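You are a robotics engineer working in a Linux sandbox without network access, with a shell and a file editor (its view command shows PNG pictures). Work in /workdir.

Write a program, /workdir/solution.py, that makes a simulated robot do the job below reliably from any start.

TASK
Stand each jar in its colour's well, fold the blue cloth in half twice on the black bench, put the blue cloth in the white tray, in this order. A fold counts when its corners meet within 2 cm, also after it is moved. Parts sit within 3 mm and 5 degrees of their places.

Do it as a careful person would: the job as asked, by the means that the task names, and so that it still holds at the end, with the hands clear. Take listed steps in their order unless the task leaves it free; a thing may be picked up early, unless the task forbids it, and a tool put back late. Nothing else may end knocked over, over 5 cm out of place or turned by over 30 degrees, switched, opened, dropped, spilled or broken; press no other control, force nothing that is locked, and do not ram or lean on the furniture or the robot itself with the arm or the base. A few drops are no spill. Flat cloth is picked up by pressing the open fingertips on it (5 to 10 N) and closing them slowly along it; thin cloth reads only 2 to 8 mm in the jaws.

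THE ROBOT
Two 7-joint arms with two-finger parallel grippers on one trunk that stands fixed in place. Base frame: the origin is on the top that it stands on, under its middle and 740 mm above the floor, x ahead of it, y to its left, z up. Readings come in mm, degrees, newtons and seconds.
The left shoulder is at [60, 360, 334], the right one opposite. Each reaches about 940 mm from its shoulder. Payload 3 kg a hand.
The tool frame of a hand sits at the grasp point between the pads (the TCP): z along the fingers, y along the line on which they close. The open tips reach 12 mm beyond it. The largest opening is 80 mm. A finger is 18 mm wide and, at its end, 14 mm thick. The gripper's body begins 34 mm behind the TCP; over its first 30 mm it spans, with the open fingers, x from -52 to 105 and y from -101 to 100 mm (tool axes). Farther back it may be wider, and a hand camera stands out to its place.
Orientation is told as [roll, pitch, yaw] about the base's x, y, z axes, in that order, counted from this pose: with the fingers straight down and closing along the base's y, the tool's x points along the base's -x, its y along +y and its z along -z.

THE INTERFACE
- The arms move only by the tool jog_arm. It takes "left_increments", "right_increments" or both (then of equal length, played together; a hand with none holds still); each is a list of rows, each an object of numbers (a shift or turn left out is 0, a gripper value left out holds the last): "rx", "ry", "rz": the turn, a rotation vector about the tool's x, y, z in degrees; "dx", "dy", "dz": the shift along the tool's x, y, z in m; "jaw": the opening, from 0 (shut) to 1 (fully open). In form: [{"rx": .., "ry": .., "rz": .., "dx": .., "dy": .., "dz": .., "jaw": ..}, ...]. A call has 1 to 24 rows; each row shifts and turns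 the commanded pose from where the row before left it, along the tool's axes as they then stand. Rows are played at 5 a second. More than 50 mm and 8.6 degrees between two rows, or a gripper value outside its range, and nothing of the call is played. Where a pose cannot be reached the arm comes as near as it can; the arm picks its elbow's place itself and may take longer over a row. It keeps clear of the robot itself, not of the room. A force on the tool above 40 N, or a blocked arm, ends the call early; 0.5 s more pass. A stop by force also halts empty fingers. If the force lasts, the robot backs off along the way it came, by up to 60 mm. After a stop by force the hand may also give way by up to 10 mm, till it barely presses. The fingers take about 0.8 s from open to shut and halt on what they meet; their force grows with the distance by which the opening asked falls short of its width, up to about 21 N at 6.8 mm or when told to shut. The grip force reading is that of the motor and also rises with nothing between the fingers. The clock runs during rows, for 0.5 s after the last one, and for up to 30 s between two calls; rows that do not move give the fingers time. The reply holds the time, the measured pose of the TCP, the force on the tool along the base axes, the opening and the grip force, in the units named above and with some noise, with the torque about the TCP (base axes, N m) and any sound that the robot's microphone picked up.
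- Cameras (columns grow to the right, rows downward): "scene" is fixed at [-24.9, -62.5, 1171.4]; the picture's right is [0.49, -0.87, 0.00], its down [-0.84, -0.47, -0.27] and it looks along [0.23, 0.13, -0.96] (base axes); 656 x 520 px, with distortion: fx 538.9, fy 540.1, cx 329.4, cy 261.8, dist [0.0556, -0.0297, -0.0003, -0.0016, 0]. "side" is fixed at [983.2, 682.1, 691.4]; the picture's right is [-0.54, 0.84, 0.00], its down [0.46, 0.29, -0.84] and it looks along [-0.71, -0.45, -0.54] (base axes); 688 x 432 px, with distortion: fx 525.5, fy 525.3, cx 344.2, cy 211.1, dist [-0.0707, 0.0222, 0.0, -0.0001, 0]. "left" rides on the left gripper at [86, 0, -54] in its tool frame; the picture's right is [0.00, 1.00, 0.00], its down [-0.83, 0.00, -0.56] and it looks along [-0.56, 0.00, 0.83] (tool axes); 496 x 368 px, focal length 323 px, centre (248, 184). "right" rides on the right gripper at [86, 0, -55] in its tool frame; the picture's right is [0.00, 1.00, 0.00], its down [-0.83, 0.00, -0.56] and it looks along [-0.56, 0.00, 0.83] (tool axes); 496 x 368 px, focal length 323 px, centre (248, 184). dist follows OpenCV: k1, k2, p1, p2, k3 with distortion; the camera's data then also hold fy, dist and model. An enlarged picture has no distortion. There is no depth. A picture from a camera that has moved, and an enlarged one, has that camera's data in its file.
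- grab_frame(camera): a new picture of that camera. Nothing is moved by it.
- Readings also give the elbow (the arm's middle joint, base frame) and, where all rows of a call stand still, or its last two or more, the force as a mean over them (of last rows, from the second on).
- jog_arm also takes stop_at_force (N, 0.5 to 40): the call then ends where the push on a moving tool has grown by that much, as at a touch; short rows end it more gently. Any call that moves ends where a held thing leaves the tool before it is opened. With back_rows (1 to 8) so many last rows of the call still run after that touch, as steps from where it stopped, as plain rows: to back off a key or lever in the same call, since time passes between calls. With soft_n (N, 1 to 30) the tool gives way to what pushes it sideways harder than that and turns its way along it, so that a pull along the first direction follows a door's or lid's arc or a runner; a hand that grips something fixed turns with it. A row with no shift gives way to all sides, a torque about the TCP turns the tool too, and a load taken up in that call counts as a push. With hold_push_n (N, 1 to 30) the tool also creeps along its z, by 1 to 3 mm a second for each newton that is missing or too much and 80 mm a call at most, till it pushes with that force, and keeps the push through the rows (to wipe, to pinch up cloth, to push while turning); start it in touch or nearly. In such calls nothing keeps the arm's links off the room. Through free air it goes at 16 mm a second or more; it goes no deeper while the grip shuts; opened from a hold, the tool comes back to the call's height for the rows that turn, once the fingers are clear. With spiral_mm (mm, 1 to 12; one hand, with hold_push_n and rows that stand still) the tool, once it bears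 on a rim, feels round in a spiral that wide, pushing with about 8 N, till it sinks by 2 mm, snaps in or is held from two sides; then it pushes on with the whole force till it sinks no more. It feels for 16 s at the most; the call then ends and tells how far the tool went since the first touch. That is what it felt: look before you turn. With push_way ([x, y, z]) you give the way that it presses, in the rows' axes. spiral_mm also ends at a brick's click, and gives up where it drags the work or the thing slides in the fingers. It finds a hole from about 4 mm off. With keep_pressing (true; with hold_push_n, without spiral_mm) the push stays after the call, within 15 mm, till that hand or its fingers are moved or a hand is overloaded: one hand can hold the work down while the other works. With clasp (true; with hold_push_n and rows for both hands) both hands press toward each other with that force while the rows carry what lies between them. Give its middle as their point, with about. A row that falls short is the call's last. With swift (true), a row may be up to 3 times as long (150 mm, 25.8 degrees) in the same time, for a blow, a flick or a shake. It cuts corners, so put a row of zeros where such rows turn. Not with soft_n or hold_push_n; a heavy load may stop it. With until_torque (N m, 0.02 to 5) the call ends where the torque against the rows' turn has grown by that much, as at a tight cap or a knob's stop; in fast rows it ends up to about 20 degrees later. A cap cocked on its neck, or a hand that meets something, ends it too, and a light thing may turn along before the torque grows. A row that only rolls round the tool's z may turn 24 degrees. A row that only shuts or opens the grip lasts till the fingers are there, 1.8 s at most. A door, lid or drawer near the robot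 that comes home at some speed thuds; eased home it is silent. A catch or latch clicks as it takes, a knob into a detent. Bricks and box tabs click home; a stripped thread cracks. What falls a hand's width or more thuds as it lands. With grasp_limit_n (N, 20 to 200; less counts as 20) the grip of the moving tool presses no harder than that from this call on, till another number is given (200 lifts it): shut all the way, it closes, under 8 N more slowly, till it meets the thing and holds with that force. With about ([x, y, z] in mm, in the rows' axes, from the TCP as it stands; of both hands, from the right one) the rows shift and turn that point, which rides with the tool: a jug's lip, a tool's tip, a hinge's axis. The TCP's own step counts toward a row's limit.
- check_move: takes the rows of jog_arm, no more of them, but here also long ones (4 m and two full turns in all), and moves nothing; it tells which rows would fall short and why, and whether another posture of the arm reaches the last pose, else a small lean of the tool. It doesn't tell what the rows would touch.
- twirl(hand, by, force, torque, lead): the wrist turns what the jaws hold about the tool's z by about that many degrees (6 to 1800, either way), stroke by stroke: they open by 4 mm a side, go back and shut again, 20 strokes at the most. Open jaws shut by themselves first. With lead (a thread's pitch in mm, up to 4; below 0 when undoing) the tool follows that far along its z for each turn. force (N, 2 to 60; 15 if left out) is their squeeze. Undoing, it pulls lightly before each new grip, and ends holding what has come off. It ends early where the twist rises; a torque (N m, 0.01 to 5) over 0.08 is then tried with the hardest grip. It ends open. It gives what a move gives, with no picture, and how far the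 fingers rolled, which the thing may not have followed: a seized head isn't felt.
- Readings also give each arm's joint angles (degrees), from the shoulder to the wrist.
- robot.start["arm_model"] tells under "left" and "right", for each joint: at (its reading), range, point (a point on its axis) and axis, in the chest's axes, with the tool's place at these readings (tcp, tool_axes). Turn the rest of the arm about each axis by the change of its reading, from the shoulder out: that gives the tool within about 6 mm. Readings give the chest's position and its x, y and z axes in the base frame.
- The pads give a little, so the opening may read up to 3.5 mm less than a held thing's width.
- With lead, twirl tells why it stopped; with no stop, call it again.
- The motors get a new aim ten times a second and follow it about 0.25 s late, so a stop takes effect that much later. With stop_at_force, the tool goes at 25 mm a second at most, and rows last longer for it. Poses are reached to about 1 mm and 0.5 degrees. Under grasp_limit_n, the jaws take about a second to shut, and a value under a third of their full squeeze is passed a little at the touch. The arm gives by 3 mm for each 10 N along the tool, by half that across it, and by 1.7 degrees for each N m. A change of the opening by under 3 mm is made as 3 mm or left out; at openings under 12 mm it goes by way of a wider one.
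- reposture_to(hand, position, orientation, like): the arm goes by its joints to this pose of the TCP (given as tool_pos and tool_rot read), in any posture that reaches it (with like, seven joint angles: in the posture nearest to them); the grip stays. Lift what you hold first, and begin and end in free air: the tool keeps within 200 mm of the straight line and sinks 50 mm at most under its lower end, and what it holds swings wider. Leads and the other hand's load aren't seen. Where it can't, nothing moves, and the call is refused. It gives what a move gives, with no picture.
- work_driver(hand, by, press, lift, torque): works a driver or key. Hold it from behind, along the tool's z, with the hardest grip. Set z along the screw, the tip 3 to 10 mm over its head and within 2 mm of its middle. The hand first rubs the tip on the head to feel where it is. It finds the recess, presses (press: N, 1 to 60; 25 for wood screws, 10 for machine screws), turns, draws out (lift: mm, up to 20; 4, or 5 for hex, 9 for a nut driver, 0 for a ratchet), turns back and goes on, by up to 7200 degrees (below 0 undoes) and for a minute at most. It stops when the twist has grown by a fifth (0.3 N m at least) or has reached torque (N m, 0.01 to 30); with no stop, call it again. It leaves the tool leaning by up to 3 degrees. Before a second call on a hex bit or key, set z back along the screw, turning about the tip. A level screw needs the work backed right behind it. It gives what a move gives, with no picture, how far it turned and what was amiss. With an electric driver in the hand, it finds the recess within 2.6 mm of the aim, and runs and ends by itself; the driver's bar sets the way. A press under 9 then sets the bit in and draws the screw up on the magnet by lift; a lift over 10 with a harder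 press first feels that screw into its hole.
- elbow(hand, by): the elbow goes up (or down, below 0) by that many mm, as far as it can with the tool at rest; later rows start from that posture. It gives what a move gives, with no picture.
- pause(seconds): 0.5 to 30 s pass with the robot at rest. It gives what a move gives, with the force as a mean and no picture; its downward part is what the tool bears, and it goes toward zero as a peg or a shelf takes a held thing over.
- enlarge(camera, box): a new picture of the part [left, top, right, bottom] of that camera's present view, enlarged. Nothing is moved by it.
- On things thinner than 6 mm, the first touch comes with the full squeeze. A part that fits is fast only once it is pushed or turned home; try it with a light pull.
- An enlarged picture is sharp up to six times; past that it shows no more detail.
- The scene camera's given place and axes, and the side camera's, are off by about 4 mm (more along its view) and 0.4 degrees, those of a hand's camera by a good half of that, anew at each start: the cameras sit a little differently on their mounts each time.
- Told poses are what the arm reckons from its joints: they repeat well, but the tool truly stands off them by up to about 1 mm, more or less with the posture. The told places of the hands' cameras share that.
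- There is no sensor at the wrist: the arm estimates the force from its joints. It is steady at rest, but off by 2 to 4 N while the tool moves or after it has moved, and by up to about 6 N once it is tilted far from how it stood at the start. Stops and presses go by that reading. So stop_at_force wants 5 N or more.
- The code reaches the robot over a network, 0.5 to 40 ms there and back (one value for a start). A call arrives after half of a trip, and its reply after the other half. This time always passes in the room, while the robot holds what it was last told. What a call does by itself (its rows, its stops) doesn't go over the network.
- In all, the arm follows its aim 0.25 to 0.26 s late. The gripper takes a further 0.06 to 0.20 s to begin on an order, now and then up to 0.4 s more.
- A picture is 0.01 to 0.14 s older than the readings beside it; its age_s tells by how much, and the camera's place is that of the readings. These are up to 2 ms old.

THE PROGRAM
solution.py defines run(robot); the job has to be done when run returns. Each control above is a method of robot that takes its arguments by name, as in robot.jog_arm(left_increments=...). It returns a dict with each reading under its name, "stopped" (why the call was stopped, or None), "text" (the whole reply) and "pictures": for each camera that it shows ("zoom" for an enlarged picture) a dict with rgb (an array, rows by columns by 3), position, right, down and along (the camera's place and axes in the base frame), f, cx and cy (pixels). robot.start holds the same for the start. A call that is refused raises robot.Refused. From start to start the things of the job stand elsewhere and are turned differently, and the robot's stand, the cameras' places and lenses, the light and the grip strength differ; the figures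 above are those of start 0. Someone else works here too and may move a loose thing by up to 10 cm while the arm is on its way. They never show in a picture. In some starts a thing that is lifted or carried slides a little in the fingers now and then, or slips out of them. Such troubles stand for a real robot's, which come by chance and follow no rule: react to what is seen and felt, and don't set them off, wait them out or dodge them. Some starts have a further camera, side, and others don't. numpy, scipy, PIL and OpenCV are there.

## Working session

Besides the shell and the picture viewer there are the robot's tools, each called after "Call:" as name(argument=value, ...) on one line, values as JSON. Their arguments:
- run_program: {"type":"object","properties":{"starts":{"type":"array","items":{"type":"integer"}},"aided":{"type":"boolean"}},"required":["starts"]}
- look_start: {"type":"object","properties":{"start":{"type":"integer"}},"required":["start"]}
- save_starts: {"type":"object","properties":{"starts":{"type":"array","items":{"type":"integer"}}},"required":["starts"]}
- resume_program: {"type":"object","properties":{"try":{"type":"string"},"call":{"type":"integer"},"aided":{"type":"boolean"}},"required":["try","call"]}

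Start 0 reads:
clock: 0.0
left_tool_pos: [514.4, 432.2, 276.0]
left_tool_rot: [0.0, 0.0, -0.1]
left_wrist_force: [0.0, 0.0, 0.0]
left_ft_torque: [0.0, 0.0, 0.0]
left_opening: 79.9
left_gripper_force: 0.1
left_joint angles: [-11.1, -10.9, 2.0, 139.8, 0.5, 51.1, -9.5]
left_elbow: [81.1, 360.8, 660.0]
right_tool_pos: [527.9, -67.7, 298.5]
right_tool_rot: [0.0, 0.0, -0.1]
right_wrist_force: [0.0, 0.0, 0.0]
right_ft_torque: [0.0, 0.0, 0.0]
right_opening: 79.9
right_gripper_force: 0.1
right_joint angles: [55.0, 2.9, -23.2, 120.4, 1.4, 56.9, 31.1]
right_elbow: [138.9, -304.1, 646.0]
chest position: [-0.0, -0.1, 334.0]
chest axes: [[1.0, -0.0002, 0.0], [0.0002, 1.0, 0.0], [0.0, 0.0, 1.0]]
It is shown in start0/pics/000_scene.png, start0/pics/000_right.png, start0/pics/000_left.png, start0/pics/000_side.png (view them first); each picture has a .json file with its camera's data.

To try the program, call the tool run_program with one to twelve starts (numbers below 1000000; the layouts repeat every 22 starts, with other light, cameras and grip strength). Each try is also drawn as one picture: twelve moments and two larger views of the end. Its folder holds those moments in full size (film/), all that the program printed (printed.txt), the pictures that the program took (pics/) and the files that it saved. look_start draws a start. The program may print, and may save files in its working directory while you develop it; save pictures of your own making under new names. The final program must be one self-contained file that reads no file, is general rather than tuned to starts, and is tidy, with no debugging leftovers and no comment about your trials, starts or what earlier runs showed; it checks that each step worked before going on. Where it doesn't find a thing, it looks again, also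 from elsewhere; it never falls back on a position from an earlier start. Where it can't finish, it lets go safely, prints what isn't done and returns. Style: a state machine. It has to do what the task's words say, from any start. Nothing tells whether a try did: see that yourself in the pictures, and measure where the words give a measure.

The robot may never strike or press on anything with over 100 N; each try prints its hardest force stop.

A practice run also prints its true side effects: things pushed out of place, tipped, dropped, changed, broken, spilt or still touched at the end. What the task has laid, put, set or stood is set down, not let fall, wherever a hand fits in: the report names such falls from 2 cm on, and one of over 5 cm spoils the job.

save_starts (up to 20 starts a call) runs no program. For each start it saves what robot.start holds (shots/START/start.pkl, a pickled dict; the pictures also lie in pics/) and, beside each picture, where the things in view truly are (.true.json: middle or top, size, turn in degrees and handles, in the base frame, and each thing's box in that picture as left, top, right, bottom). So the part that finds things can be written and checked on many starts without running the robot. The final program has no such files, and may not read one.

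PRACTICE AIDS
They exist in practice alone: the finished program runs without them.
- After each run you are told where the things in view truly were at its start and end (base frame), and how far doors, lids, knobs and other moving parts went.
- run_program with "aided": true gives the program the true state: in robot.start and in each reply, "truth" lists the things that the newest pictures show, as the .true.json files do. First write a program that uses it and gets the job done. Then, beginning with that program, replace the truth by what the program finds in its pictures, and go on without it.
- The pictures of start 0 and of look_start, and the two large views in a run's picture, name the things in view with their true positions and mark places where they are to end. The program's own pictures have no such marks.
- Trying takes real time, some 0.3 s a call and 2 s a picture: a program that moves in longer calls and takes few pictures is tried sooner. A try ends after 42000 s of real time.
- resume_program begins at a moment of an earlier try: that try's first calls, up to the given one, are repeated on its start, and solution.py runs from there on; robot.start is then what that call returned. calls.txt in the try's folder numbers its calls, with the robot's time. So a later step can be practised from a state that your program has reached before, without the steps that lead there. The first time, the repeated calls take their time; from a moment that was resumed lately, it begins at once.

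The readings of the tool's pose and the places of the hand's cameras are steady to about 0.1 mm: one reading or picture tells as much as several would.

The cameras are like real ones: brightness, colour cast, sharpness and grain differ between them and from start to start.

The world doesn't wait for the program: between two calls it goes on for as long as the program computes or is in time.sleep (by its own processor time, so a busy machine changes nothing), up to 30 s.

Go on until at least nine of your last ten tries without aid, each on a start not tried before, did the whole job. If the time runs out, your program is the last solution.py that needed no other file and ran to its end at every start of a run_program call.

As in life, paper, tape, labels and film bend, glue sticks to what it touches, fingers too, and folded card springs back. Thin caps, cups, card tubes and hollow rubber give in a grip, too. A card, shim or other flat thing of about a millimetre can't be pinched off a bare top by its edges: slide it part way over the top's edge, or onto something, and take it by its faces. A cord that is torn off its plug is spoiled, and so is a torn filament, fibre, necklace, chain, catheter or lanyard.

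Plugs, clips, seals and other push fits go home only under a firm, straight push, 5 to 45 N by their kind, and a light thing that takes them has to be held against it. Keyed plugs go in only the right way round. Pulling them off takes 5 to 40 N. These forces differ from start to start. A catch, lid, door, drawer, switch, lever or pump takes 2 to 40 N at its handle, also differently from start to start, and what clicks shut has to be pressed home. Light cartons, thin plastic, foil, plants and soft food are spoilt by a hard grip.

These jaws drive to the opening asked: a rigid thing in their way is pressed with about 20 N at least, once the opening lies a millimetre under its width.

```bash
cd /workdir; ls -laR . | head -50; cat start0/pics/*.json; nproc; free -g; python3 -V
```

```text
.:
total 16
drwxr-xr-x  4 agent agent 4096 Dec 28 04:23 .
drwxr-xr-x 22 root  root  4096 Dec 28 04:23 ..
drwxr-xr-x  2 agent agent 4096 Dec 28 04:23 pics
drwxr-xr-x  3 agent agent 4096 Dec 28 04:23 start0

./pics:
total 8
drwxr-xr-x 2 agent agent 4096 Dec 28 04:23 .
drwxr-xr-x 4 agent agent 4096 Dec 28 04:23 ..

./start0:
total 12
drwxr-xr-x 3 agent agent 4096 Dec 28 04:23 .
drwxr-xr-x 4 agent agent 4096 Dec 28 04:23 ..
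drwxr-xr-x 2 agent agent 4096 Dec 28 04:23 pics

./start0/pics:
total 1324
drwxr-xr-x 2 agent agent   4096 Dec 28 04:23 .
drwxr-xr-x 3 agent agent   4096 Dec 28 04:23 ..
-rw-r--r-- 1 agent agent    194 Jan  1  1970 000_left.json
-rw-r--r-- 1 agent agent 206116 Jan  1  1970 000_left.png
-rw-r--r-- 1 agent agent    192 Jan  1  1970 000_right.json
-rw-r--r-- 1 agent agent 176719 Jan  1  1970 000_right.png
-rw-r--r-- 1 agent agent    274 Jan  1  1970 000_scene.json
-rw-r--r-- 1 agent agent 524469 Jan  1  1970 000_scene.png
-rw-r--r-- 1 agent agent    271 Jan  1  1970 000_side.json
-rw-r--r-- 1 agent agent 411774 Jan  1  1970 000_side.png
{"position": [428.2, 432.2, 331.7], "right": [0.0018, 1.0, -0.0002], "down": [0.8267, -0.0014, 0.5627], "along": [0.5627, -0.0012, -0.8267], "f": 322.6, "cx": 248.0, "cy": 184.0, "age_s": 0.041}{"position": [442.8, -68.3, 352.4], "right": [0.0019, 1.0, -0.0002], "down": [0.827, -0.0015, 0.5623], "along": [0.5623, -0.0012, -0.827], "f": 322.6, "cx": 248.0, "cy": 184.0, "age_s": 0.027}{"position": [-24.9, -62.5, 1171.4], "right": [0.4917, -0.8708, 0.0], "down": [-0.8396, -0.4741, -0.2653], "along": [0.231, 0.1305, -0.9642], "f": 538.9, "cx": 329.4, "cy": 261.8, "fy": 540.1, "dist": [0.0556, -0.0297, -0.0003, -0.0016, 0], "model": "radial", "age_s": 0.08}{"position": [983.2, 682.1, 691.4], "right": [-0.5356, 0.8445, 0.0], "down": [0.4591, 0.2912, -0.8393], "along": [-0.7088, -0.4495, -0.5436], "f": 525.5, "cx": 344.2, "cy": 211.1, "fy": 525.3, "dist": [-0.0707, 0.0222, 0.0, -0.0001, 0], "model": "radial", "age_s": 0.104}2
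               total        used        free      shared  buff/cache   available
Mem:               3           0           3           0           0           3
Swap:              0           0           0
Python 3.13.15
```

View /workdir/start0/pics/000_scene.png

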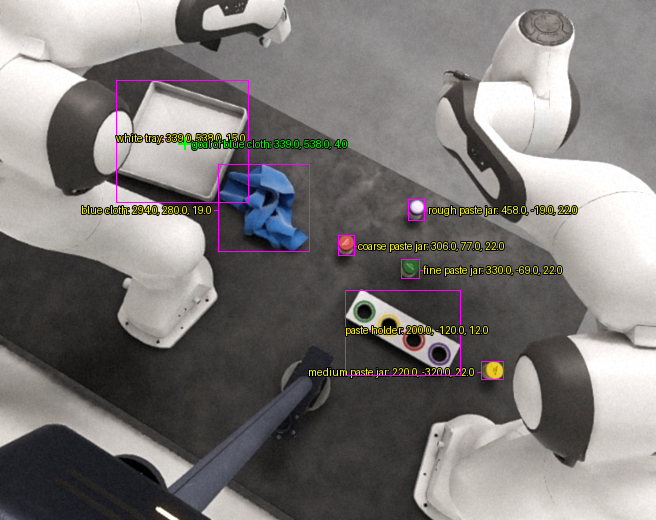

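View /workdir/start0/pics/000_side.png

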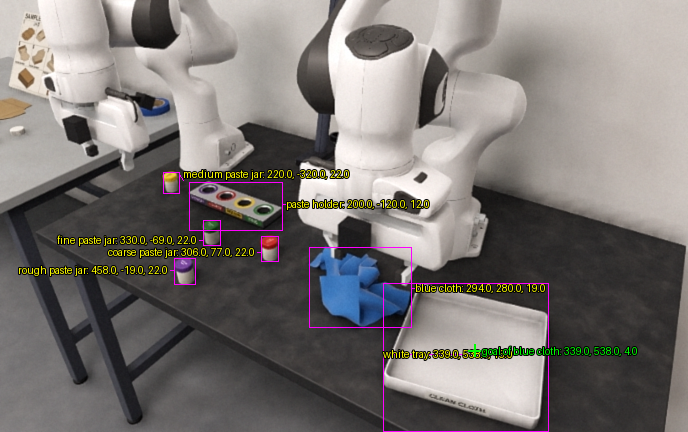

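View /workdir/start0/pics/000_left.png

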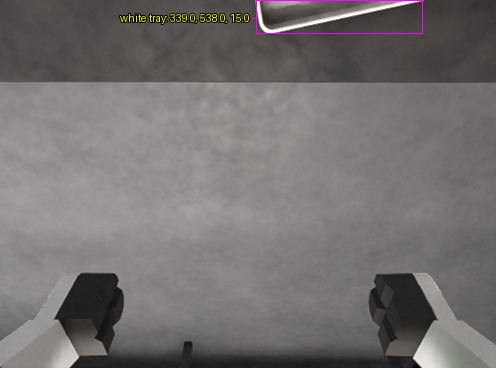

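View /workdir/start0/pics/000_right.png

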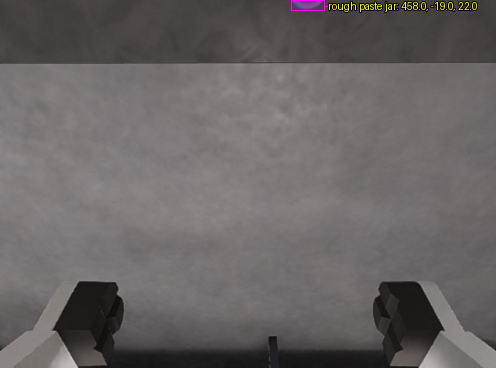

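Call:
save_starts(starts=[0,1,2,3,4,5,6,7,8,9,10,11,12,13,14,15,16,17,18,19])

```text
shots/0: start.pkl, pics/000_scene.true.json, pics/000_right.true.json, pics/000_left.true.json, pics/000_side.true.json
shots/1: start.pkl, pics/000_scene.true.json, pics/000_right.true.json, pics/000_left.true.json, pics/000_side.true.json
shots/2: start.pkl, pics/000_scene.true.json, pics/000_right.true.json, pics/000_left.true.json, pics/000_side.true.json
shots/3: start.pkl, pics/000_scene.true.json, pics/000_right.true.json, pics/000_left.true.json, pics/000_side.true.json
shots/4: start.pkl, pics/000_scene.true.json, pics/000_right.true.json, pics/000_left.true.json, pics/000_side.true.json
shots/5: start.pkl, pics/000_scene.true.json, pics/000_right.true.json, pics/000_left.true.json, pics/000_side.true.json
shots/6: start.pkl, pics/000_scene.true.json, pics/000_right.true.json, pics/000_left.true.json, pics/000_side.true.json
shots/7: start.pkl, pics/000_scene.true.json, pics/000_right.true.json, pics/000_left.true.json, pics/000_side.true.json
shots/8: start.pkl, pics/000_scene.true.json, pics/000_right.true.json, pics/000_left.true.json, pics/000_side.true.json
shots/9: start.pkl, pics/000_scene.true.json, pics/000_right.true.json, pics/000_left.true.json, pics/000_side.true.json
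shots/10: start.pkl, pics/000_scene.true.json, pics/000_right.true.json, pics/000_left.true.json, pics/000_side.true.json
shots/11: start.pkl, pics/000_scene.true.json, pics/000_right.true.json, pics/000_left.true.json, pics/000_side.true.json
shots/12: start.pkl, pics/000_scene.true.json, pics/000_right.true.json, pics/000_left.true.json, pics/000_side.true.json
shots/13: start.pkl, pics/000_scene.true.json, pics/000_right.true.json, pics/000_left.true.json, pics/000_side.true.json
shots/14: start.pkl, pics/000_scene.true.json, pics/000_right.true.json, pics/000_left.true.json, pics/000_side.true.json
shots/15: start.pkl, pics/000_scene.true.json, pics/000_right.true.json, pics/000_left.true.json, pics/000_side.true.json
shots/16: start.pkl, pics/000_scene.true.json, pics/000_right.true.json, pics/000_left.true.json, pics/000_side.true.json
shots/17: start.pkl, pics/000_scene.true.json, pics/000_right.true.json, pics/000_left.true.json, pics/000_side.true.json
shots/18: start.pkl, pics/000_scene.true.json, pics/000_right.true.json, pics/000_left.true.json, pics/000_side.true.json
shots/19: start.pkl, pics/000_scene.true.json, pics/000_right.true.json, pics/000_left.true.json, pics/000_side.true.json
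```

Call:
save_starts(starts=[20,21,22,23,24,25,26,27,28,29,30,31,32,33,34,35,36,37,38,39])

```text
shots/20: start.pkl, pics/000_scene.true.json, pics/000_right.true.json, pics/000_left.true.json, pics/000_side.true.json
shots/21: start.pkl, pics/000_scene.true.json, pics/000_right.true.json, pics/000_left.true.json, pics/000_side.true.json
shots/22: start.pkl, pics/000_scene.true.json, pics/000_right.true.json, pics/000_left.true.json, pics/000_side.true.json
shots/23: start.pkl, pics/000_scene.true.json, pics/000_right.true.json, pics/000_left.true.json, pics/000_side.true.json
shots/24: start.pkl, pics/000_scene.true.json, pics/000_right.true.json, pics/000_left.true.json, pics/000_side.true.json
shots/25: start.pkl, pics/000_scene.true.json, pics/000_right.true.json, pics/000_left.true.json, pics/000_side.true.json
shots/26: start.pkl, pics/000_scene.true.json, pics/000_right.true.json, pics/000_left.true.json, pics/000_side.true.json
shots/27: start.pkl, pics/000_scene.true.json, pics/000_right.true.json, pics/000_left.true.json, pics/000_side.true.json
shots/28: start.pkl, pics/000_scene.true.json, pics/000_right.true.json, pics/000_left.true.json, pics/000_side.true.json
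shots/29: start.pkl, pics/000_scene.true.json, pics/000_right.true.json, pics/000_left.true.json, pics/000_side.true.json
shots/30: start.pkl, pics/000_scene.true.json, pics/000_right.true.json, pics/000_left.true.json, pics/000_side.true.json
shots/31: start.pkl, pics/000_scene.true.json, pics/000_right.true.json, pics/000_left.true.json, pics/000_side.true.json
shots/32: start.pkl, pics/000_scene.true.json, pics/000_right.true.json, pics/000_left.true.json, pics/000_side.true.json
shots/33: start.pkl, pics/000_scene.true.json, pics/000_right.true.json, pics/000_left.true.json, pics/000_side.true.json
shots/34: start.pkl, pics/000_scene.true.json, pics/000_right.true.json, pics/000_left.true.json, pics/000_side.true.json
shots/35: start.pkl, pics/000_scene.true.json, pics/000_right.true.json, pics/000_left.true.json, pics/000_side.true.json
shots/36: start.pkl, pics/000_scene.true.json, pics/000_right.true.json, pics/000_left.true.json, pics/000_side.true.json
shots/37: start.pkl, pics/000_scene.true.json, pics/000_right.true.json, pics/000_left.true.json, pics/000_side.true.json
shots/38: start.pkl, pics/000_scene.true.json, pics/000_right.true.json, pics/000_left.true.json, pics/000_side.true.json
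shots/39: start.pkl, pics/000_scene.true.json, pics/000_right.true.json, pics/000_left.true.json, pics/000_side.true.json
```

```bash
cd /workdir; ls shots/0 shots/0/pics; cat shots/0/pics/000_scene.true.json; echo; python3 -c "
import pickle
d=pickle.load(open('shots/0/start.pkl','rb'))
for k,v in d.items():
    if k=='pictures':
        for c,p in v.items(): print(c,{a:(b.shape if hasattr(b,'shape') else b) for a,b in p.items()})
    else: print(k,':',v)
"; pip list 2>/dev/null; which gcc g++ cc clang
```

```text
shots/0:
pics
start.pkl

shots/0/pics:
000_left.json
000_left.png
000_left.true.json
000_right.json
000_right.png
000_right.true.json
000_scene.json
000_scene.png
000_scene.true.json
000_side.json
000_side.png
000_side.true.json
{"time_s": 0.0, "things": [{"name": "rough paste jar", "centre": [458.0, -19.0, 22.0], "size": [34.0, 34.0, 44.0], "yaw": 77.0, "tilt": 0, "foot_top_z": [0.0, 44.0], "box": [408, 199, 424, 220]}, {"name": "coarse paste jar", "centre": [306.0, 77.0, 22.0], "size": [34.0, 34.0, 44.0], "yaw": -15.0, "tilt": 0, "foot_top_z": [0.0, 44.0], "box": [338, 235, 354, 255]}, {"name": "medium paste jar", "centre": [220.0, -320.0, 22.0], "size": [34.0, 34.0, 44.0], "yaw": -169.0, "tilt": 0, "foot_top_z": [0.0, 44.0], "box": [481, 361, 503, 379]}, {"name": "fine paste jar", "centre": [330.0, -69.0, 22.0], "size": [34.0, 34.0, 44.0], "yaw": 76.0, "tilt": 0, "foot_top_z": [0.0, 44.0], "box": [401, 259, 419, 278]}, {"name": "blue cloth", "centre": [294.0, 280.0, 19.0], "corners": [[386.0, 348.0, 7.0], [265.0, 389.0, 1.0], [238.0, 179.0, 1.0], [286.0, 163.0, 1.0]], "top_z": 61.0, "own_corners": [[286.0, 163.0, 1.0], [239.0, 288.0, 1.0], [284.0, 389.0, 1.0], [322.0, 305.0, 61.0]], "lies_open": 0.26, "box": [218, 164, 309, 251]}, {"name": "black bench",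 "top": [150.0, 200.0, 0.0], "size": [1290.0, 750.0], "yaw": 90.0}, {"name": "tray", "top": [339.0, 538.0, 4.0], "size": [234.0, 234.0], "yaw": 101.0}, {"name": "white tray", "centre": [339.0, 538.0, 15.0], "size": [240.0, 240.0, 30.0], "yaw": 101.0, "tilt": 0, "foot_top_z": [0.0, 30.0], "box": [116, 80, 248, 202]}, {"name": "paste holder", "centre": [200.0, -120.0, 12.0], "size": [240.0, 70.0, 24.0], "yaw": 90.0, "tilt": 0, "foot_top_z": [0.0, 24.0], "box": [345, 290, 460, 375]}]}
stopped : None
text : clock: 0.0
left_tool_pos: [514.4, 432.2, 276.0]
left_tool_rot: [0.0, 0.0, -0.1]
left_wrist_force: [0.0, 0.0, 0.0]
left_ft_torque: [0.0, 0.0, 0.0]
left_opening: 79.9
left_gripper_force: 0.1
left_joint angles: [-11.1, -10.9, 2.0, 139.8, 0.5, 51.1, -9.5]
left_elbow: [81.1, 360.8, 660.0]
right_tool_pos: [527.9, -67.7, 298.5]
right_tool_rot: [0.0, 0.0, -0.1]
right_wrist_force: [0.0, 0.0, 0.0]
right_ft_torque: [0.0, 0.0, 0.0]
right_opening: 79.9
right_gripper_force: 0.1
right_joint angles: [55.0, 2.9, -23.2, 120.4, 1.4, 56.9, 31.1]
right_elbow: [138.9, -304.1, 646.0]
chest position: [-0.0, -0.1, 334.0]
chest axes: [[1.0, -0.0002, 0.0], [0.0002, 1.0, 0.0], [0.0, 0.0, 1.0]]
clock : 0.0
left_tool_pos : [514.4, 432.2, 276.0]
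left_tool_rot : [0.0, 0.0, -0.1]
left_wrist_force : [0.0, 0.0, 0.0]
left_ft_torque : [0.0, 0.0, 0.0]
left_opening : 79.9
left_gripper_force : 0.1
left_joint angles : [-11.1, -10.9, 2.0, 139.8, 0.5, 51.1, -9.5]
left_elbow : [81.1, 360.8, 660.0]
right_tool_pos : [527.9, -67.7, 298.5]
right_tool_rot : [0.0, 0.0, -0.1]
right_wrist_force : [0.0, 0.0, 0.0]
right_ft_torque : [0.0, 0.0, 0.0]
right_opening : 79.9
right_gripper_force : 0.1
right_joint angles : [55.0, 2.9, -23.2, 120.4, 1.4, 56.9, 31.1]
right_elbow : [138.9, -304.1, 646.0]
chest position : [-0.0, -0.1, 334.0]
chest axes : [[1.0, -0.0002, 0.0], [0.0002, 1.0, 0.0], [0.0, 0.0, 1.0]]
scene {'position': (3,), 'right': (3,), 'down': (3,), 'along': (3,), 'f': 538.9, 'cx': 329.4, 'cy': 261.8, 'fy': 540.1, 'dist': (5,), 'model': 'radial', 'age_s': 0.08, 'rgb': (520, 656, 3)}
right {'position': (3,), 'right': (3,), 'down': (3,), 'along': (3,), 'f': 322.6, 'cx': 248.0, 'cy': 184.0, 'age_s': 0.027, 'rgb': (368, 496, 3)}
left {'position': (3,), 'right': (3,), 'down': (3,), 'along': (3,), 'f': 322.6, 'cx': 248.0, 'cy': 184.0, 'age_s': 0.041, 'rgb': (368, 496, 3)}
side {'position': (3,), 'right': (3,), 'down': (3,), 'along': (3,), 'f': 525.5, 'cx': 344.2, 'cy': 211.1, 'fy': 525.3, 'dist': (5,), 'model': 'radial', 'age_s': 0.104, 'rgb': (432, 688, 3)}
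arm_model : {'left': {'at': [-11.12, -10.91, 2.04, 139.81, 0.47, 51.06, -9.47], 'range': [[-164.0, 164.0], [-99.0, 99.0], [-164.0, 164.0], [6.0, 174.0], [-164.0, 164.0], [-33.0, 179.0], [-209.0, 119.0]], 'point': [[60.0, 360.0, 0.0], [60.0, 360.0, 0.0], [1.3, 348.5, 310.3], [81.3, 361.2, 325.9], [427.3, 417.9, 149.0], [427.3, 417.9, 149.0], [514.2, 432.4, 42.0]], 'axis': [[0.0, 0.0, -1.0], [-0.1928, 0.9812, 0.0], [0.1857, 0.0365, -0.9819], [-0.1584, 0.9873, 0.0067], [-0.7677, -0.1275, 0.628], [-0.1635, 0.9865, 0.0004], [-0.0006, -0.0005, 1.0]], 'slides': [False, False, False, False, False, False, False], 'tcp': [514.3, 432.4, -58.0], 'tool_axes': [[-1.0, 0.001, -0.0006], [0.001, 1.0, 0.0005], [0.0006, 0.0005, -1.0]]}, 'right': {'at': [54.97, 2.85, -23.23, 120.45, 1.37, 56.92, 31.08], 'range': [[-164.0, 164.0], [-99.0, 99.0], [-164.0, 164.0], [6.0, 174.0], [-164.0, 164.0], [-33.0, 179.0], [-209.0, 119.0]], 'point': [[60.0, -360.0, 0.0], [60.0, -360.0, 0.0], [69.0, -347.1, 315.6], [139.1, -303.8, 311.9], [452.5, -113.1, 171.5], [452.5, -113.1, 171.5], [527.9, -67.7, 64.6]], 'axis': [[0.0, 0.0, 1.0], [-0.8188, 0.574, 0.0], [0.0285, 0.0407, 0.9988], [-0.5263, 0.8501, -0.0196], [0.7182, 0.432, -0.5455], [-0.5153, 0.857, 0.0004], [0.0002, 0.0005, -1.0]], 'slides': [False, False, False, False, False, False, False], 'tcp': [527.9, -67.6, -35.4], 'tool_axes': [[-1.0, 0.0011, -0.0002], [0.0011, 1.0, 0.0005], [0.0002, 0.0005, -1.0]]}}which: no gcc in (/usr/local/sbin:/usr/local/bin:/usr/sbin:/usr/bin:/sbin:/bin)
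which: no g++ in (/usr/local/sbin:/usr/local/bin:/usr/sbin:/usr/bin:/sbin:/bin)
which: no cc in (/usr/local/sbin:/usr/local/bin:/usr/sbin:/usr/bin:/sbin:/bin)
which: no clang in (/usr/local/sbin:/usr/local/bin:/usr/sbin:/usr/bin:/sbin:/bin)
```

```bash
cd /workdir; python3 -c "
import json,pickle
for s in range(23):
    t=json.load(open(f'shots/{s}/pics/000_scene.true.json'))
    d=pickle.load(open(f'shots/{s}/start.pkl','rb'))
    print('---',s,list(d['pictures']),d['left_tool_pos'],d['left_tool_rot'],d['right_tool_pos'],d['chest position'],d['pictures']['scene']['position'],d['pictures'].get('side',{}).get('position'))
    for x in t['things']:
        if 'cloth' in x['name']: print('  cloth',x['centre'],x['top_z'],x['own_corners'],x['lies_open'])
        elif 'jar' in x['name']: print('  ',x['name'][:6],x['centre'],x['size'],x['tilt'],end=';')
        else: print('  ',x['name'],x.get('centre',x.get('top')),x['size'],x['yaw'],end=';')
    print()
"; python3 -c "
import sys,pkgutil
print([m.name for m in pkgutil.iter_modules() if 'site-packages' in str(m.module_finder)])
import cv2,scipy,numpy;print(cv2.__version__,scipy.__version__,numpy.__version__)"
```

```text
--- 0 ['scene', 'right', 'left', 'side'] [514.4, 432.2, 276.0] [0.0, 0.0, -0.1] [527.9, -67.7, 298.5] [-0.0, -0.1, 334.0] [ -24.9  -62.5 1171.4] [983.2 682.1 691.4]
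   rough  [458.0, -19.0, 22.0] [34.0, 34.0, 44.0] 0;   coarse [306.0, 77.0, 22.0] [34.0, 34.0, 44.0] 0;   medium [220.0, -320.0, 22.0] [34.0, 34.0, 44.0] 0;   fine p [330.0, -69.0, 22.0] [34.0, 34.0, 44.0] 0;  cloth [294.0, 280.0, 19.0] 61.0 [[286.0, 163.0, 1.0], [239.0, 288.0, 1.0], [284.0, 389.0, 1.0], [322.0, 305.0, 61.0]] 0.26
   black bench [150.0, 200.0, 0.0] [1290.0, 750.0] 90.0;   tray [339.0, 538.0, 4.0] [234.0, 234.0] 101.0;   white tray [339.0, 538.0, 15.0] [240.0, 240.0, 30.0] 101.0;   paste holder [200.0, -120.0, 12.0] [240.0, 70.0, 24.0] 90.0;
--- 1 ['scene', 'right', 'left', 'side'] [585.3, 370.2, 342.0] [0.0, 0.0, 0.0] [588.7, -123.9, 244.2] [0.1, -0.1, 333.9] [ 191.7   41.1 1250.4] [ 346.6 1027.   823.8]
   rough  [262.0, -353.0, 22.0] [34.0, 34.0, 44.0] 0;   coarse [475.0, -121.0, 22.0] [34.0, 34.0, 44.0] 0;   medium [258.0, 77.0, 22.0] [34.0, 34.0, 44.0] 0;   fine p [428.0, -6.0, 22.0] [34.0, 34.0, 44.0] 0;  cloth [354.0, 193.0, 21.0] 65.0 [[333.0, 72.0, 1.0], [316.0, 200.0, 1.0], [420.0, 287.0, 1.0], [416.0, 233.0, 49.0]] 0.22
   black bench [150.0, 200.0, 0.0] [1290.0, 750.0] 90.0;   tray [295.0, 574.0, 4.0] [234.0, 234.0] 59.0;
--- 2 ['scene', 'right', 'left', 'side'] [510.5, 169.8, 337.6] [-0.1, -0.1, 0.0] [458.3, -255.2, 338.0] [-0.0, 0.1, 334.1] [  84.4  -72.7 1130.8] [955.6 360.5 792.2]
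   rough  [489.0, -231.0, 22.0] [34.0, 34.0, 44.0] 0;   coarse [383.0, -220.0, 22.0] [34.0, 34.0, 44.0] 0;   medium [315.0, -358.0, 22.0] [34.0, 34.0, 44.0] 0;   fine p [324.0, -114.0, 22.0] [34.0, 34.0, 44.0] 0;  cloth [288.0, 226.0, 20.0] 65.0 [[326.0, 103.0, 1.0], [266.0, 227.0, 1.0], [322.0, 335.0, 3.0], [256.0, 296.0, 43.0]] 0.21
   black bench [150.0, 150.0, 0.0] [1290.0, 750.0] 90.0;   tray [296.0, 463.0, 4.0] [234.0, 234.0] 105.0;   paste holder [200.0, -170.0, 12.0] [240.0, 70.0, 24.0] 90.0;
--- 3 ['scene', 'right', 'left', 'side'] [456.8, 309.3, 317.1] [-0.1, 0.1, -0.1] [636.1, -152.0, 278.6] [0.1, -0.1, 334.0] [ 303.5 -110.2 1467.2] [908.3 159.8 938.4]
   rough  [371.0, -95.0, 22.0] [34.0, 34.0, 44.0] 0;   coarse [446.0, -146.0, 22.0] [34.0, 34.0, 44.0] 0;   medium [338.0, -217.0, 22.0] [34.0, 34.0, 44.0] 0;   fine p [271.0, 12.0, 22.0] [34.0, 34.0, 44.0] 0;  cloth [297.0, 198.0, 22.0] 72.0 [[275.0, 81.0, 1.0], [271.0, 218.0, 1.0], [353.0, 297.0, 1.0], [248.0, 239.0, 26.0]] 0.19
   black bench [150.0, 200.0, 0.0] [1290.0, 750.0] 90.0;   tray [331.0, 557.0, 4.0] [234.0, 234.0] 84.0;   white tray [331.0, 557.0, 15.0] [240.0, 240.0, 30.0] 84.0;
--- 4 ['scene', 'right', 'left', 'side'] [618.6, 301.5, 338.1] [0.0, 0.0, 0.0] [629.0, -115.6, 294.5] [-0.0, 0.1, 334.1] [ 586.3  451.4 1480.1] [710.5 848.4 781.9]
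   rough  [246.0, 75.0, 23.0] [34.0, 34.0, 44.0] 6;   coarse [296.0, -350.0, 22.0] [34.0, 34.0, 44.0] 0;   medium [317.0, 22.0, 22.0] [34.0, 34.0, 44.0] 0;   fine p [426.0, -206.0, 22.0] [34.0, 34.0, 44.0] 0;  cloth [266.0, 177.0, 20.0] 66.0 [[261.0, 82.0, 1.0], [228.0, 200.0, 1.0], [238.0, 293.0, 1.0], [267.0, 243.0, 26.0]] 0.24
   black bench [150.0, 150.0, 0.0] [1290.0, 750.0] 90.0;   tray [305.0, 498.0, 4.0] [234.0, 234.0] 55.0;
--- 5 ['scene', 'right', 'left', 'side'] [586.5, 341.1, 308.0] [0.0, -0.1, 0.0] [594.5, -108.4, 255.9] [0.0, -0.1, 334.1] [ 154.5   28.6 1192.7] [ 295.5 1052.2  718.3]
   rough  [280.0, -317.0, 22.0] [34.0, 34.0, 44.0] 0;   coarse [466.0, -224.0, 22.0] [34.0, 34.0, 44.0] 0;   medium [378.0, -10.0, 22.0] [34.0, 34.0, 44.0] 0;   fine p [382.0, -102.0, 22.0] [34.0, 34.0, 44.0] 0;  cloth [263.0, 199.0, 22.0] 69.0 [[306.0, 86.0, 1.0], [248.0, 208.0, 1.0], [272.0, 300.0, 1.0], [255.0, 261.0, 27.0]] 0.22
   black bench [150.0, 200.0, 0.0] [1290.0, 750.0] 90.0;   tray [291.0, 564.0, 4.0] [234.0, 234.0] 98.0;
--- 6 ['scene', 'right', 'left', 'side'] [519.4, 434.9, 271.1] [0.0, 0.0, 0.0] [530.9, -29.7, 264.8] [0.2, -0.1, 334.0] [ 153.7   15.6 1142.4] [ 291.8 1057.7  739.4]
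   rough  [280.0, -146.0, 22.0] [34.0, 34.0, 44.0] 0;   coarse [315.0, -81.0, 22.0] [34.0, 34.0, 44.0] 0;   medium [444.0, -36.0, 22.0] [34.0, 34.0, 44.0] 0;   fine p [218.0, 76.0, 22.0] [34.0, 34.0, 44.0] 0;  cloth [285.0, 243.0, 23.0] 66.0 [[232.0, 141.0, 1.0], [253.0, 272.0, 1.0], [371.0, 316.0, 1.0], [245.0, 281.0, 27.0]] 0.19
   black bench [150.0, 200.0, 0.0] [1290.0, 750.0] 90.0;   tray [261.0, 575.0, 4.0] [234.0, 234.0] 99.0;   white tray [261.0, 575.0, 15.0] [240.0, 240.0, 30.0] 99.0;   paste holder [200.0, -120.0, 12.0] [240.0, 70.0, 24.0] 90.0;
--- 7 ['scene', 'right', 'left', 'side'] [484.6, 460.9, 298.8] [0.0, 0.0, 0.0] [513.6, -34.2, 279.6] [-0.1, 0.0, 334.0] [ -40.3  -47.7 1065.7] [883.8 716.3 696.8]
   rough  [478.0, -82.0, 22.0] [34.0, 34.0, 44.0] 0;   coarse [193.0, 66.0, 22.0] [34.0, 34.0, 44.0] 0;   medium [340.0, -3.0, 22.0] [34.0, 34.0, 44.0] 0;   fine p [331.0, -122.0, 22.0] [34.0, 34.0, 44.0] 0;  cloth [292.0, 240.0, 23.0] 67.0 [[323.0, 128.0, 1.0], [262.0, 255.0, 1.0], [314.0, 360.0, 1.0], [240.0, 255.0, 44.0]] 0.19
   black bench [150.0, 200.0, 0.0] [1290.0, 750.0] 90.0;   tray [327.0, 513.0, 4.0] [234.0, 234.0] 88.0;   white tray [327.0, 513.0, 15.0] [240.0, 240.0, 30.0] 88.0;   paste holder [200.0, -120.0, 12.0] [240.0, 70.0, 24.0] 90.0;
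--- 8 ['scene', 'right', 'left', 'side'] [472.8, 469.2, 351.4] [0.0, 0.0, 0.0] [555.6, -69.5, 324.5] [-0.0, -0.0, 334.0] [ 365.7  387.3 1179.1] [ 177.4 1085.8  734.6]
   rough  [289.0, -25.0, 22.0] [34.0, 34.0, 44.0] 0;   coarse [357.0, -228.0, 22.0] [34.0, 34.0, 44.0] 0;   medium [305.0, 78.0, 22.0] [34.0, 34.0, 44.0] 0;   fine p [457.0, -10.0, 22.0] [34.0, 34.0, 44.0] 0;  cloth [302.0, 241.0, 25.0] 72.0 [[289.0, 120.0, 1.0], [281.0, 258.0, 1.0], [365.0, 338.0, 1.0], [259.0, 304.0, 32.0]] 0.2
   black bench [150.0, 200.0, 0.0] [1290.0, 750.0] 90.0;   tray [162.0, 574.0, 4.0] [234.0, 234.0] 71.0;
--- 9 ['scene', 'right', 'left', 'side'] [551.2, 342.1, 299.6] [0.0, 0.0, 0.0] [525.2, -59.1, 326.3] [0.1, 0.0, 334.1] [ 150.6  293.7 1201.8] [1111.8  311.9  738.5]
   rough  [392.0, -279.0, 22.0] [34.0, 34.0, 44.0] 0;   coarse [370.0, -60.0, 22.0] [34.0, 34.0, 44.0] 0;   medium [212.0, 140.0, 22.0] [34.0, 34.0, 44.0] 0;   fine p [316.0, -295.0, 22.0] [34.0, 34.0, 44.0] 0;  cloth [299.0, 249.0, 21.0] 63.0 [[330.0, 136.0, 1.0], [271.0, 260.0, 1.0], [300.0, 352.0, 1.0], [256.0, 278.0, 39.0]] 0.19
   black bench [150.0, 200.0, 0.0] [1290.0, 750.0] 90.0;   tray [237.0, 580.0, 4.0] [234.0, 234.0] 106.0;
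--- 10 ['scene', 'right', 'left', 'side'] [396.8, 403.2, 269.1] [0.0, -0.1, 0.0] [517.8, 13.8, 296.7] [0.1, 0.1, 334.0] [ 194.2  308.8 1134.5] [728.1 533.9 940.9]
   rough  [310.0, -136.0, 22.0] [34.0, 34.0, 44.0] 0;   coarse [390.0, 62.0, 22.0] [34.0, 34.0, 44.0] 0;   medium [210.0, 71.0, 22.0] [34.0, 34.0, 44.0] 0;   fine p [436.0, -76.0, 22.0] [34.0, 34.0, 44.0] 0;  cloth [355.0, 174.0, 28.0] 86.0 [[400.0, 98.0, 1.0], [326.0, 185.0, 1.0], [380.0, 291.0, 1.0], [288.0, 220.0, 18.0]] 0.2
   black bench [150.0, 200.0, 0.0] [1290.0, 750.0] 90.0;   tray [300.0, 508.0, 4.0] [234.0, 234.0] 86.0;   white tray [300.0, 508.0, 15.0] [240.0, 240.0, 30.0] 86.0;   paste holder [200.0, -120.0, 12.0] [240.0, 70.0, 24.0] 90.0;
--- 11 ['scene', 'right', 'left', 'side'] [490.7, 386.9, 343.3] [0.0, 0.0, 0.0] [613.6, -74.4, 319.7] [0.2, -0.2, 334.0] [ 360.5  496.9 1496.9] [953.6 606.  799.6]
   rough  [390.0, 68.0, 22.0] [34.0, 34.0, 44.0] 0;   coarse [369.0, -300.0, 22.0] [34.0, 34.0, 44.0] 0;   medium [257.0, 49.0, 22.0] [34.0, 34.0, 44.0] 0;   fine p [452.0, -168.0, 22.0] [34.0, 34.0, 44.0] 0;  cloth [338.0, 238.0, 21.0] 70.0 [[312.0, 133.0, 4.0], [310.0, 264.0, 1.0], [394.0, 348.0, 1.0], [308.0, 280.0, 45.0]] 0.2
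   tray [290.0, 522.0, 4.0] [234.0, 234.0] 58.0;   white tray [290.0, 522.0, 15.0] [240.0, 240.0, 30.0] 58.0;
--- 12 ['scene', 'right', 'left', 'side'] [555.9, 238.6, 248.4] [0.1, 0.0, 0.0] [613.4, -143.2, 313.6] [0.1, 0.2, 334.0] [  41.   -68.6 1121.7] [ 206.5 1373.1  826.1]
   rough  [319.0, -172.0, 22.0] [34.0, 34.0, 44.0] 0;   coarse [223.0, -295.0, 22.0] [34.0, 34.0, 44.0] 0;   medium [404.0, -115.0, 22.0] [34.0, 34.0, 44.0] 0;   fine p [378.0, -299.0, 22.0] [34.0, 34.0, 44.0] 0;  cloth [339.0, 203.0, 27.0] 83.0 [[337.0, 80.0, 1.0], [324.0, 217.0, 1.0], [396.0, 297.0, 1.0], [315.0, 281.0, 40.0]] 0.18
   black bench [150.0, 200.0, 0.0] [1290.0, 750.0] 90.0;   tray [280.0, 550.0, 4.0] [234.0, 234.0] 103.0;
--- 13 ['scene', 'right', 'left', 'side'] [470.3, 274.9, 347.1] [0.0, 0.0, 0.0] [595.2, -209.9, 314.7] [-0.0, 0.0, 333.9] [  53.6  -58.6 1092.9] [327.1 981.9 701. ]
   rough  [379.0, -88.0, 22.0] [34.0, 34.0, 44.0] 0;   coarse [198.0, -287.0, 22.0] [34.0, 34.0, 44.0] 0;   medium [334.0, -218.0, 22.0] [34.0, 34.0, 44.0] 0;   fine p [310.0, -38.0, 22.0] [34.0, 34.0, 44.0] 0;  cloth [327.0, 195.0, 24.0] 55.0 [[317.0, 86.0, 1.0], [287.0, 211.0, 1.0], [361.0, 308.0, 1.0], [311.0, 187.0, 51.0]] 0.2
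   black bench [150.0, 200.0, 0.0] [1290.0, 750.0] 90.0;   tray [363.0, 520.0, 4.0] [234.0, 234.0] 82.0;   white tray [363.0, 520.0, 15.0] [240.0, 240.0, 30.0] 82.0;
--- 14 ['scene', 'right', 'left', 'side'] [466.6, 345.5, 348.1] [0.2, -0.2, 0.0] [556.4, -60.2, 310.2] [-0.1, -0.0, 334.0] [  96.  -102.9 1083.6] [1176.   291.4 1109.6]
   rough  [350.0, -33.0, 22.0] [34.0, 34.0, 44.0] 0;   coarse [293.0, 35.0, 22.0] [34.0, 34.0, 44.0] 0;   medium [435.0, -144.0, 22.0] [34.0, 34.0, 44.0] 0;   fine p [416.0, -248.0, 22.0] [34.0, 34.0, 44.0] 0;  cloth [292.0, 243.0, 20.0] 64.0 [[304.0, 122.0, 1.0], [262.0, 256.0, 1.0], [320.0, 348.0, 1.0], [306.0, 327.0, 32.0]] 0.2
   black bench [150.0, 200.0, 0.0] [1290.0, 750.0] 90.0;   tray [302.0, 518.0, 4.0] [234.0, 234.0] 85.0;   white tray [302.0, 518.0, 15.0] [240.0, 240.0, 30.0] 85.0;
--- 15 ['scene', 'right', 'left', 'side'] [532.6, 249.6, 287.0] [0.0, 0.0, 0.0] [515.3, -232.5, 348.0] [-0.0, -0.2, 334.0] [ -25.7  -78.2 1103.1] [132.6 917.1 836.7]
   rough  [233.0, -299.0, 22.0] [34.0, 34.0, 44.0] 0;   coarse [385.0, -209.0, 22.0] [34.0, 34.0, 44.0] 0;   medium [279.0, -171.0, 22.0] [34.0, 34.0, 44.0] 0;   fine p [358.0, -288.0, 22.0] [34.0, 34.0, 44.0] 0;  cloth [366.0, 153.0, 21.0] 65.0 [[307.0, 49.0, 1.0], [325.0, 187.0, 1.0], [405.0, 241.0, 1.0], [403.0, 194.0, 46.0]] 0.24
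   black bench [150.0, 200.0, 0.0] [1290.0, 750.0] 90.0;   tray [279.0, 529.0, 4.0] [234.0, 234.0] 110.0;
--- 16 ['scene', 'right', 'left', 'side'] [473.0, 391.3, 296.7] [0.0, 0.0, 0.0] [636.8, -31.5, 344.4] [0.0, -0.0, 333.9] [ 202.4  -38.7 1160.2] [ 626.6 -474.2  853. ]
   rough  [290.0, 61.0, 22.0] [34.0, 34.0, 44.0] 0;   coarse [338.0, -293.0, 22.0] [34.0, 34.0, 44.0] 0;   medium [162.0, 135.0, 22.0] [34.0, 34.0, 44.0] 0;   fine p [446.0, -105.0, 22.0] [34.0, 34.0, 44.0] 0;  cloth [272.0, 213.0, 24.0] 71.0 [[231.0, 102.0, 1.0], [255.0, 242.0, 1.0], [354.0, 299.0, 1.0], [290.0, 303.0, 22.0]] 0.18
   black bench [150.0, 200.0, 0.0] [1290.0, 750.0] 90.0;   tray [296.0, 545.0, 4.0] [234.0, 234.0] 61.0;   white tray [296.0, 545.0, 15.0] [240.0, 240.0, 30.0] 61.0;
--- 17 ['scene', 'right', 'left', 'side'] [514.4, 432.3, 288.9] [0.0, 0.0, 0.0] [600.1, -1.0, 332.6] [-0.0, -0.1, 334.1] [ 385.2  616.7 1504. ] [ 171.  1063.8  773.5]
   rough  [376.0, 93.0, 22.0] [34.0, 34.0, 44.0] 0;   coarse [195.0, 70.0, 22.0] [34.0, 34.0, 44.0] 0;   medium [426.0, -190.0, 22.0] [34.0, 34.0, 44.0] 0;   fine p [379.0, 12.0, 22.0] [34.0, 34.0, 44.0] 0;  cloth [348.0, 245.0, 23.0] 77.0 [[324.0, 113.0, 1.0], [315.0, 251.0, 1.0], [412.0, 333.0, 1.0], [346.0, 311.0, 60.0]] 0.2
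   black bench [150.0, 200.0, 0.0] [1290.0, 750.0] 90.0;   tray [224.0, 579.0, 4.0] [234.0, 234.0] 117.0;   white tray [224.0, 579.0, 15.0] [240.0, 240.0, 30.0] 117.0;
--- 18 ['scene', 'right', 'left', 'side'] [547.3, 363.3, 265.8] [0.0, 0.0, 0.0] [585.7, -15.1, 286.9] [-0.1, -0.1, 334.1] [ 191.7  331.3 1170.1] [1288.7   81.6 1605.1]
   rough  [277.0, -219.0, 22.0] [34.0, 34.0, 44.0] 0;   coarse [246.0, -307.0, 22.0] [34.0, 34.0, 44.0] 0;   medium [454.0, 29.0, 22.0] [34.0, 34.0, 44.0] 0;   fine p [166.0, 131.0, 22.0] [34.0, 34.0, 44.0] 0;  cloth [359.0, 218.0, 21.0] 69.0 [[336.0, 104.0, 1.0], [309.0, 231.0, 3.0], [375.0, 321.0, 1.0], [329.0, 242.0, 58.0]] 0.19
   black bench [150.0, 200.0, 0.0] [1290.0, 750.0] 90.0;   tray [297.0, 576.0, 4.0] [234.0, 234.0] 87.0;   white tray [297.0, 576.0, 15.0] [240.0, 240.0, 30.0] 87.0;
--- 19 ['scene', 'right', 'left', 'side'] [551.1, 361.6, 303.6] [0.0, 0.0, -0.1] [603.3, -65.6, 281.5] [0.0, -0.1, 334.0] [   7.1   16.7 1083.5] [ 97.9 982.7 699.5]
   rough  [392.0, -116.0, 22.0] [34.0, 34.0, 44.0] 0;   coarse [354.0, 63.0, 22.0] [34.0, 34.0, 44.0] 0;   medium [371.0, -27.0, 22.0] [34.0, 34.0, 44.0] 0;   fine p [419.0, -212.0, 22.0] [34.0, 34.0, 44.0] 0;  cloth [290.0, 237.0, 21.0] 71.0 [[292.0, 124.0, 1.0], [233.0, 231.0, 2.0], [285.0, 332.0, 1.0], [275.0, 230.0, 71.0]] 0.2
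   black bench [150.0, 200.0, 0.0] [1290.0, 750.0] 90.0;   tray [373.0, 504.0, 4.0] [234.0, 234.0] 91.0;   white tray [373.0, 504.0, 15.0] [240.0, 240.0, 30.0] 91.0;
--- 20 ['scene', 'right', 'left', 'side'] [499.3, 448.7, 333.5] [-0.1, 0.0, 0.0] [554.4, -78.0, 344.2] [-0.1, -0.1, 333.8] [ -83.    40.4 1151.5] [241.  873.1 934.9]
   rough  [357.0, -147.0, 22.0] [34.0, 34.0, 44.0] 0;   coarse [343.0, 45.0, 22.0] [34.0, 34.0, 44.0] 0;   medium [212.0, -279.0, 22.0] [34.0, 34.0, 44.0] 0;   fine p [438.0, 53.0, 22.0] [34.0, 34.0, 44.0] 0;  cloth [300.0, 273.0, 23.0] 74.0 [[308.0, 160.0, 3.0], [275.0, 294.0, 1.0], [338.0, 380.0, 1.0], [261.0, 310.0, 43.0]] 0.19
   black bench [150.0, 200.0, 0.0] [1290.0, 750.0] 90.0;   tray [327.0, 533.0, 4.0] [234.0, 234.0] 80.0;   white tray [327.0, 533.0, 15.0] [240.0, 240.0, 30.0] 80.0;
--- 21 ['scene', 'right', 'left', 'side'] [539.6, 330.6, 311.3] [0.0, -0.1, 0.0] [591.6, -131.8, 311.7] [0.1, 0.1, 334.0] [ -34.9  -82.9 1093.4] [ 217.7 -702.8  650. ]
   rough  [357.0, -109.0, 22.0] [34.0, 34.0, 44.0] 0;   coarse [362.0, -319.0, 22.0] [34.0, 34.0, 44.0] 0;   medium [335.0, -24.0, 22.0] [34.0, 34.0, 44.0] 0;   fine p [479.0, -167.0, 22.0] [34.0, 34.0, 44.0] 0;  cloth [354.0, 251.0, 27.0] 78.0 [[350.0, 123.0, 1.0], [336.0, 265.0, 1.0], [414.0, 336.0, 1.0], [335.0, 333.0, 32.0]] 0.19
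   black bench [150.0, 200.0, 0.0] [1290.0, 750.0] 90.0;   tray [370.0, 554.0, 4.0] [234.0, 234.0] 81.0;   white tray [370.0, 554.0, 15.0] [240.0, 240.0, 30.0] 81.0;
--- 22 ['scene', 'right', 'left', 'side'] [446.3, 413.6, 311.7] [0.0, -0.1, 0.0] [542.3, -23.9, 260.0] [-0.1, 0.1, 334.1] [-115.3  -18.5 1151.8] [ 205.5 -721.3  770.4]
   rough  [458.0, -19.0, 22.0] [34.0, 34.0, 44.0] 0;   coarse [306.0, 77.0, 22.0] [34.0, 34.0, 44.0] 0;   medium [220.0, -320.0, 22.0] [34.0, 34.0, 44.0] 0;   fine p [330.0, -69.0, 22.0] [34.0, 34.0, 44.0] 0;  cloth [294.0, 280.0, 19.0] 61.0 [[286.0, 163.0, 1.0], [239.0, 288.0, 1.0], [284.0, 389.0, 1.0], [322.0, 305.0, 61.0]] 0.26
   black bench [150.0, 200.0, 0.0] [1290.0, 750.0] 90.0;   tray [339.0, 538.0, 4.0] [234.0, 234.0] 101.0;   white tray [339.0, 538.0, 15.0] [240.0, 240.0, 30.0] 101.0;   paste holder [200.0, -120.0, 12.0] [240.0, 70.0, 24.0] 90.0;
['OpenGL', 'PIL', 'absl', 'etils', 'fsspec', 'glfw', 'importlib_resources', 'mujoco', 'numpy', 'scipy', 'typing_extensions', 'zipp']
4.12.0 1.16.1 2.3.5
```

```bash
cd /workdir; mkdir -p dev view; python3 -c "
import cv2,numpy as np,pickle
for k in range(2):
  ims=[]
  for s in range(k*12,k*12+12):
    d=pickle.load(open(f'shots/{s}/start.pkl','rb'))
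    im=d['pictures']['scene']['rgb'][:,:,::-1].copy()
    print(s,im.shape)
    im=cv2.resize(im,(500,396))
    cv2.putText(im,str(s),(5,25),0,0.9,(0,0,255),2)
    ims.append(im)
  cv2.imwrite(f'view/scenes{k}.png',np.vstack([np.hstack(ims[i*4:i*4+4]) for i in range(3)]))
"
```

```text
0 (520, 656, 3)
1 (520, 656, 3)
2 (520, 656, 3)
3 (520, 656, 3)
4 (520, 656, 3)
5 (520, 656, 3)
6 (520, 656, 3)
7 (520, 656, 3)
8 (520, 656, 3)
9 (520, 656, 3)
10 (520, 656, 3)
11 (520, 656, 3)
12 (520, 656, 3)
13 (520, 656, 3)
14 (520, 656, 3)
15 (520, 656, 3)
16 (520, 656, 3)
17 (520, 656, 3)
18 (520, 656, 3)
19 (520, 656, 3)
20 (520, 656, 3)
21 (520, 656, 3)
22 (520, 656, 3)
23 (520, 656, 3)
```

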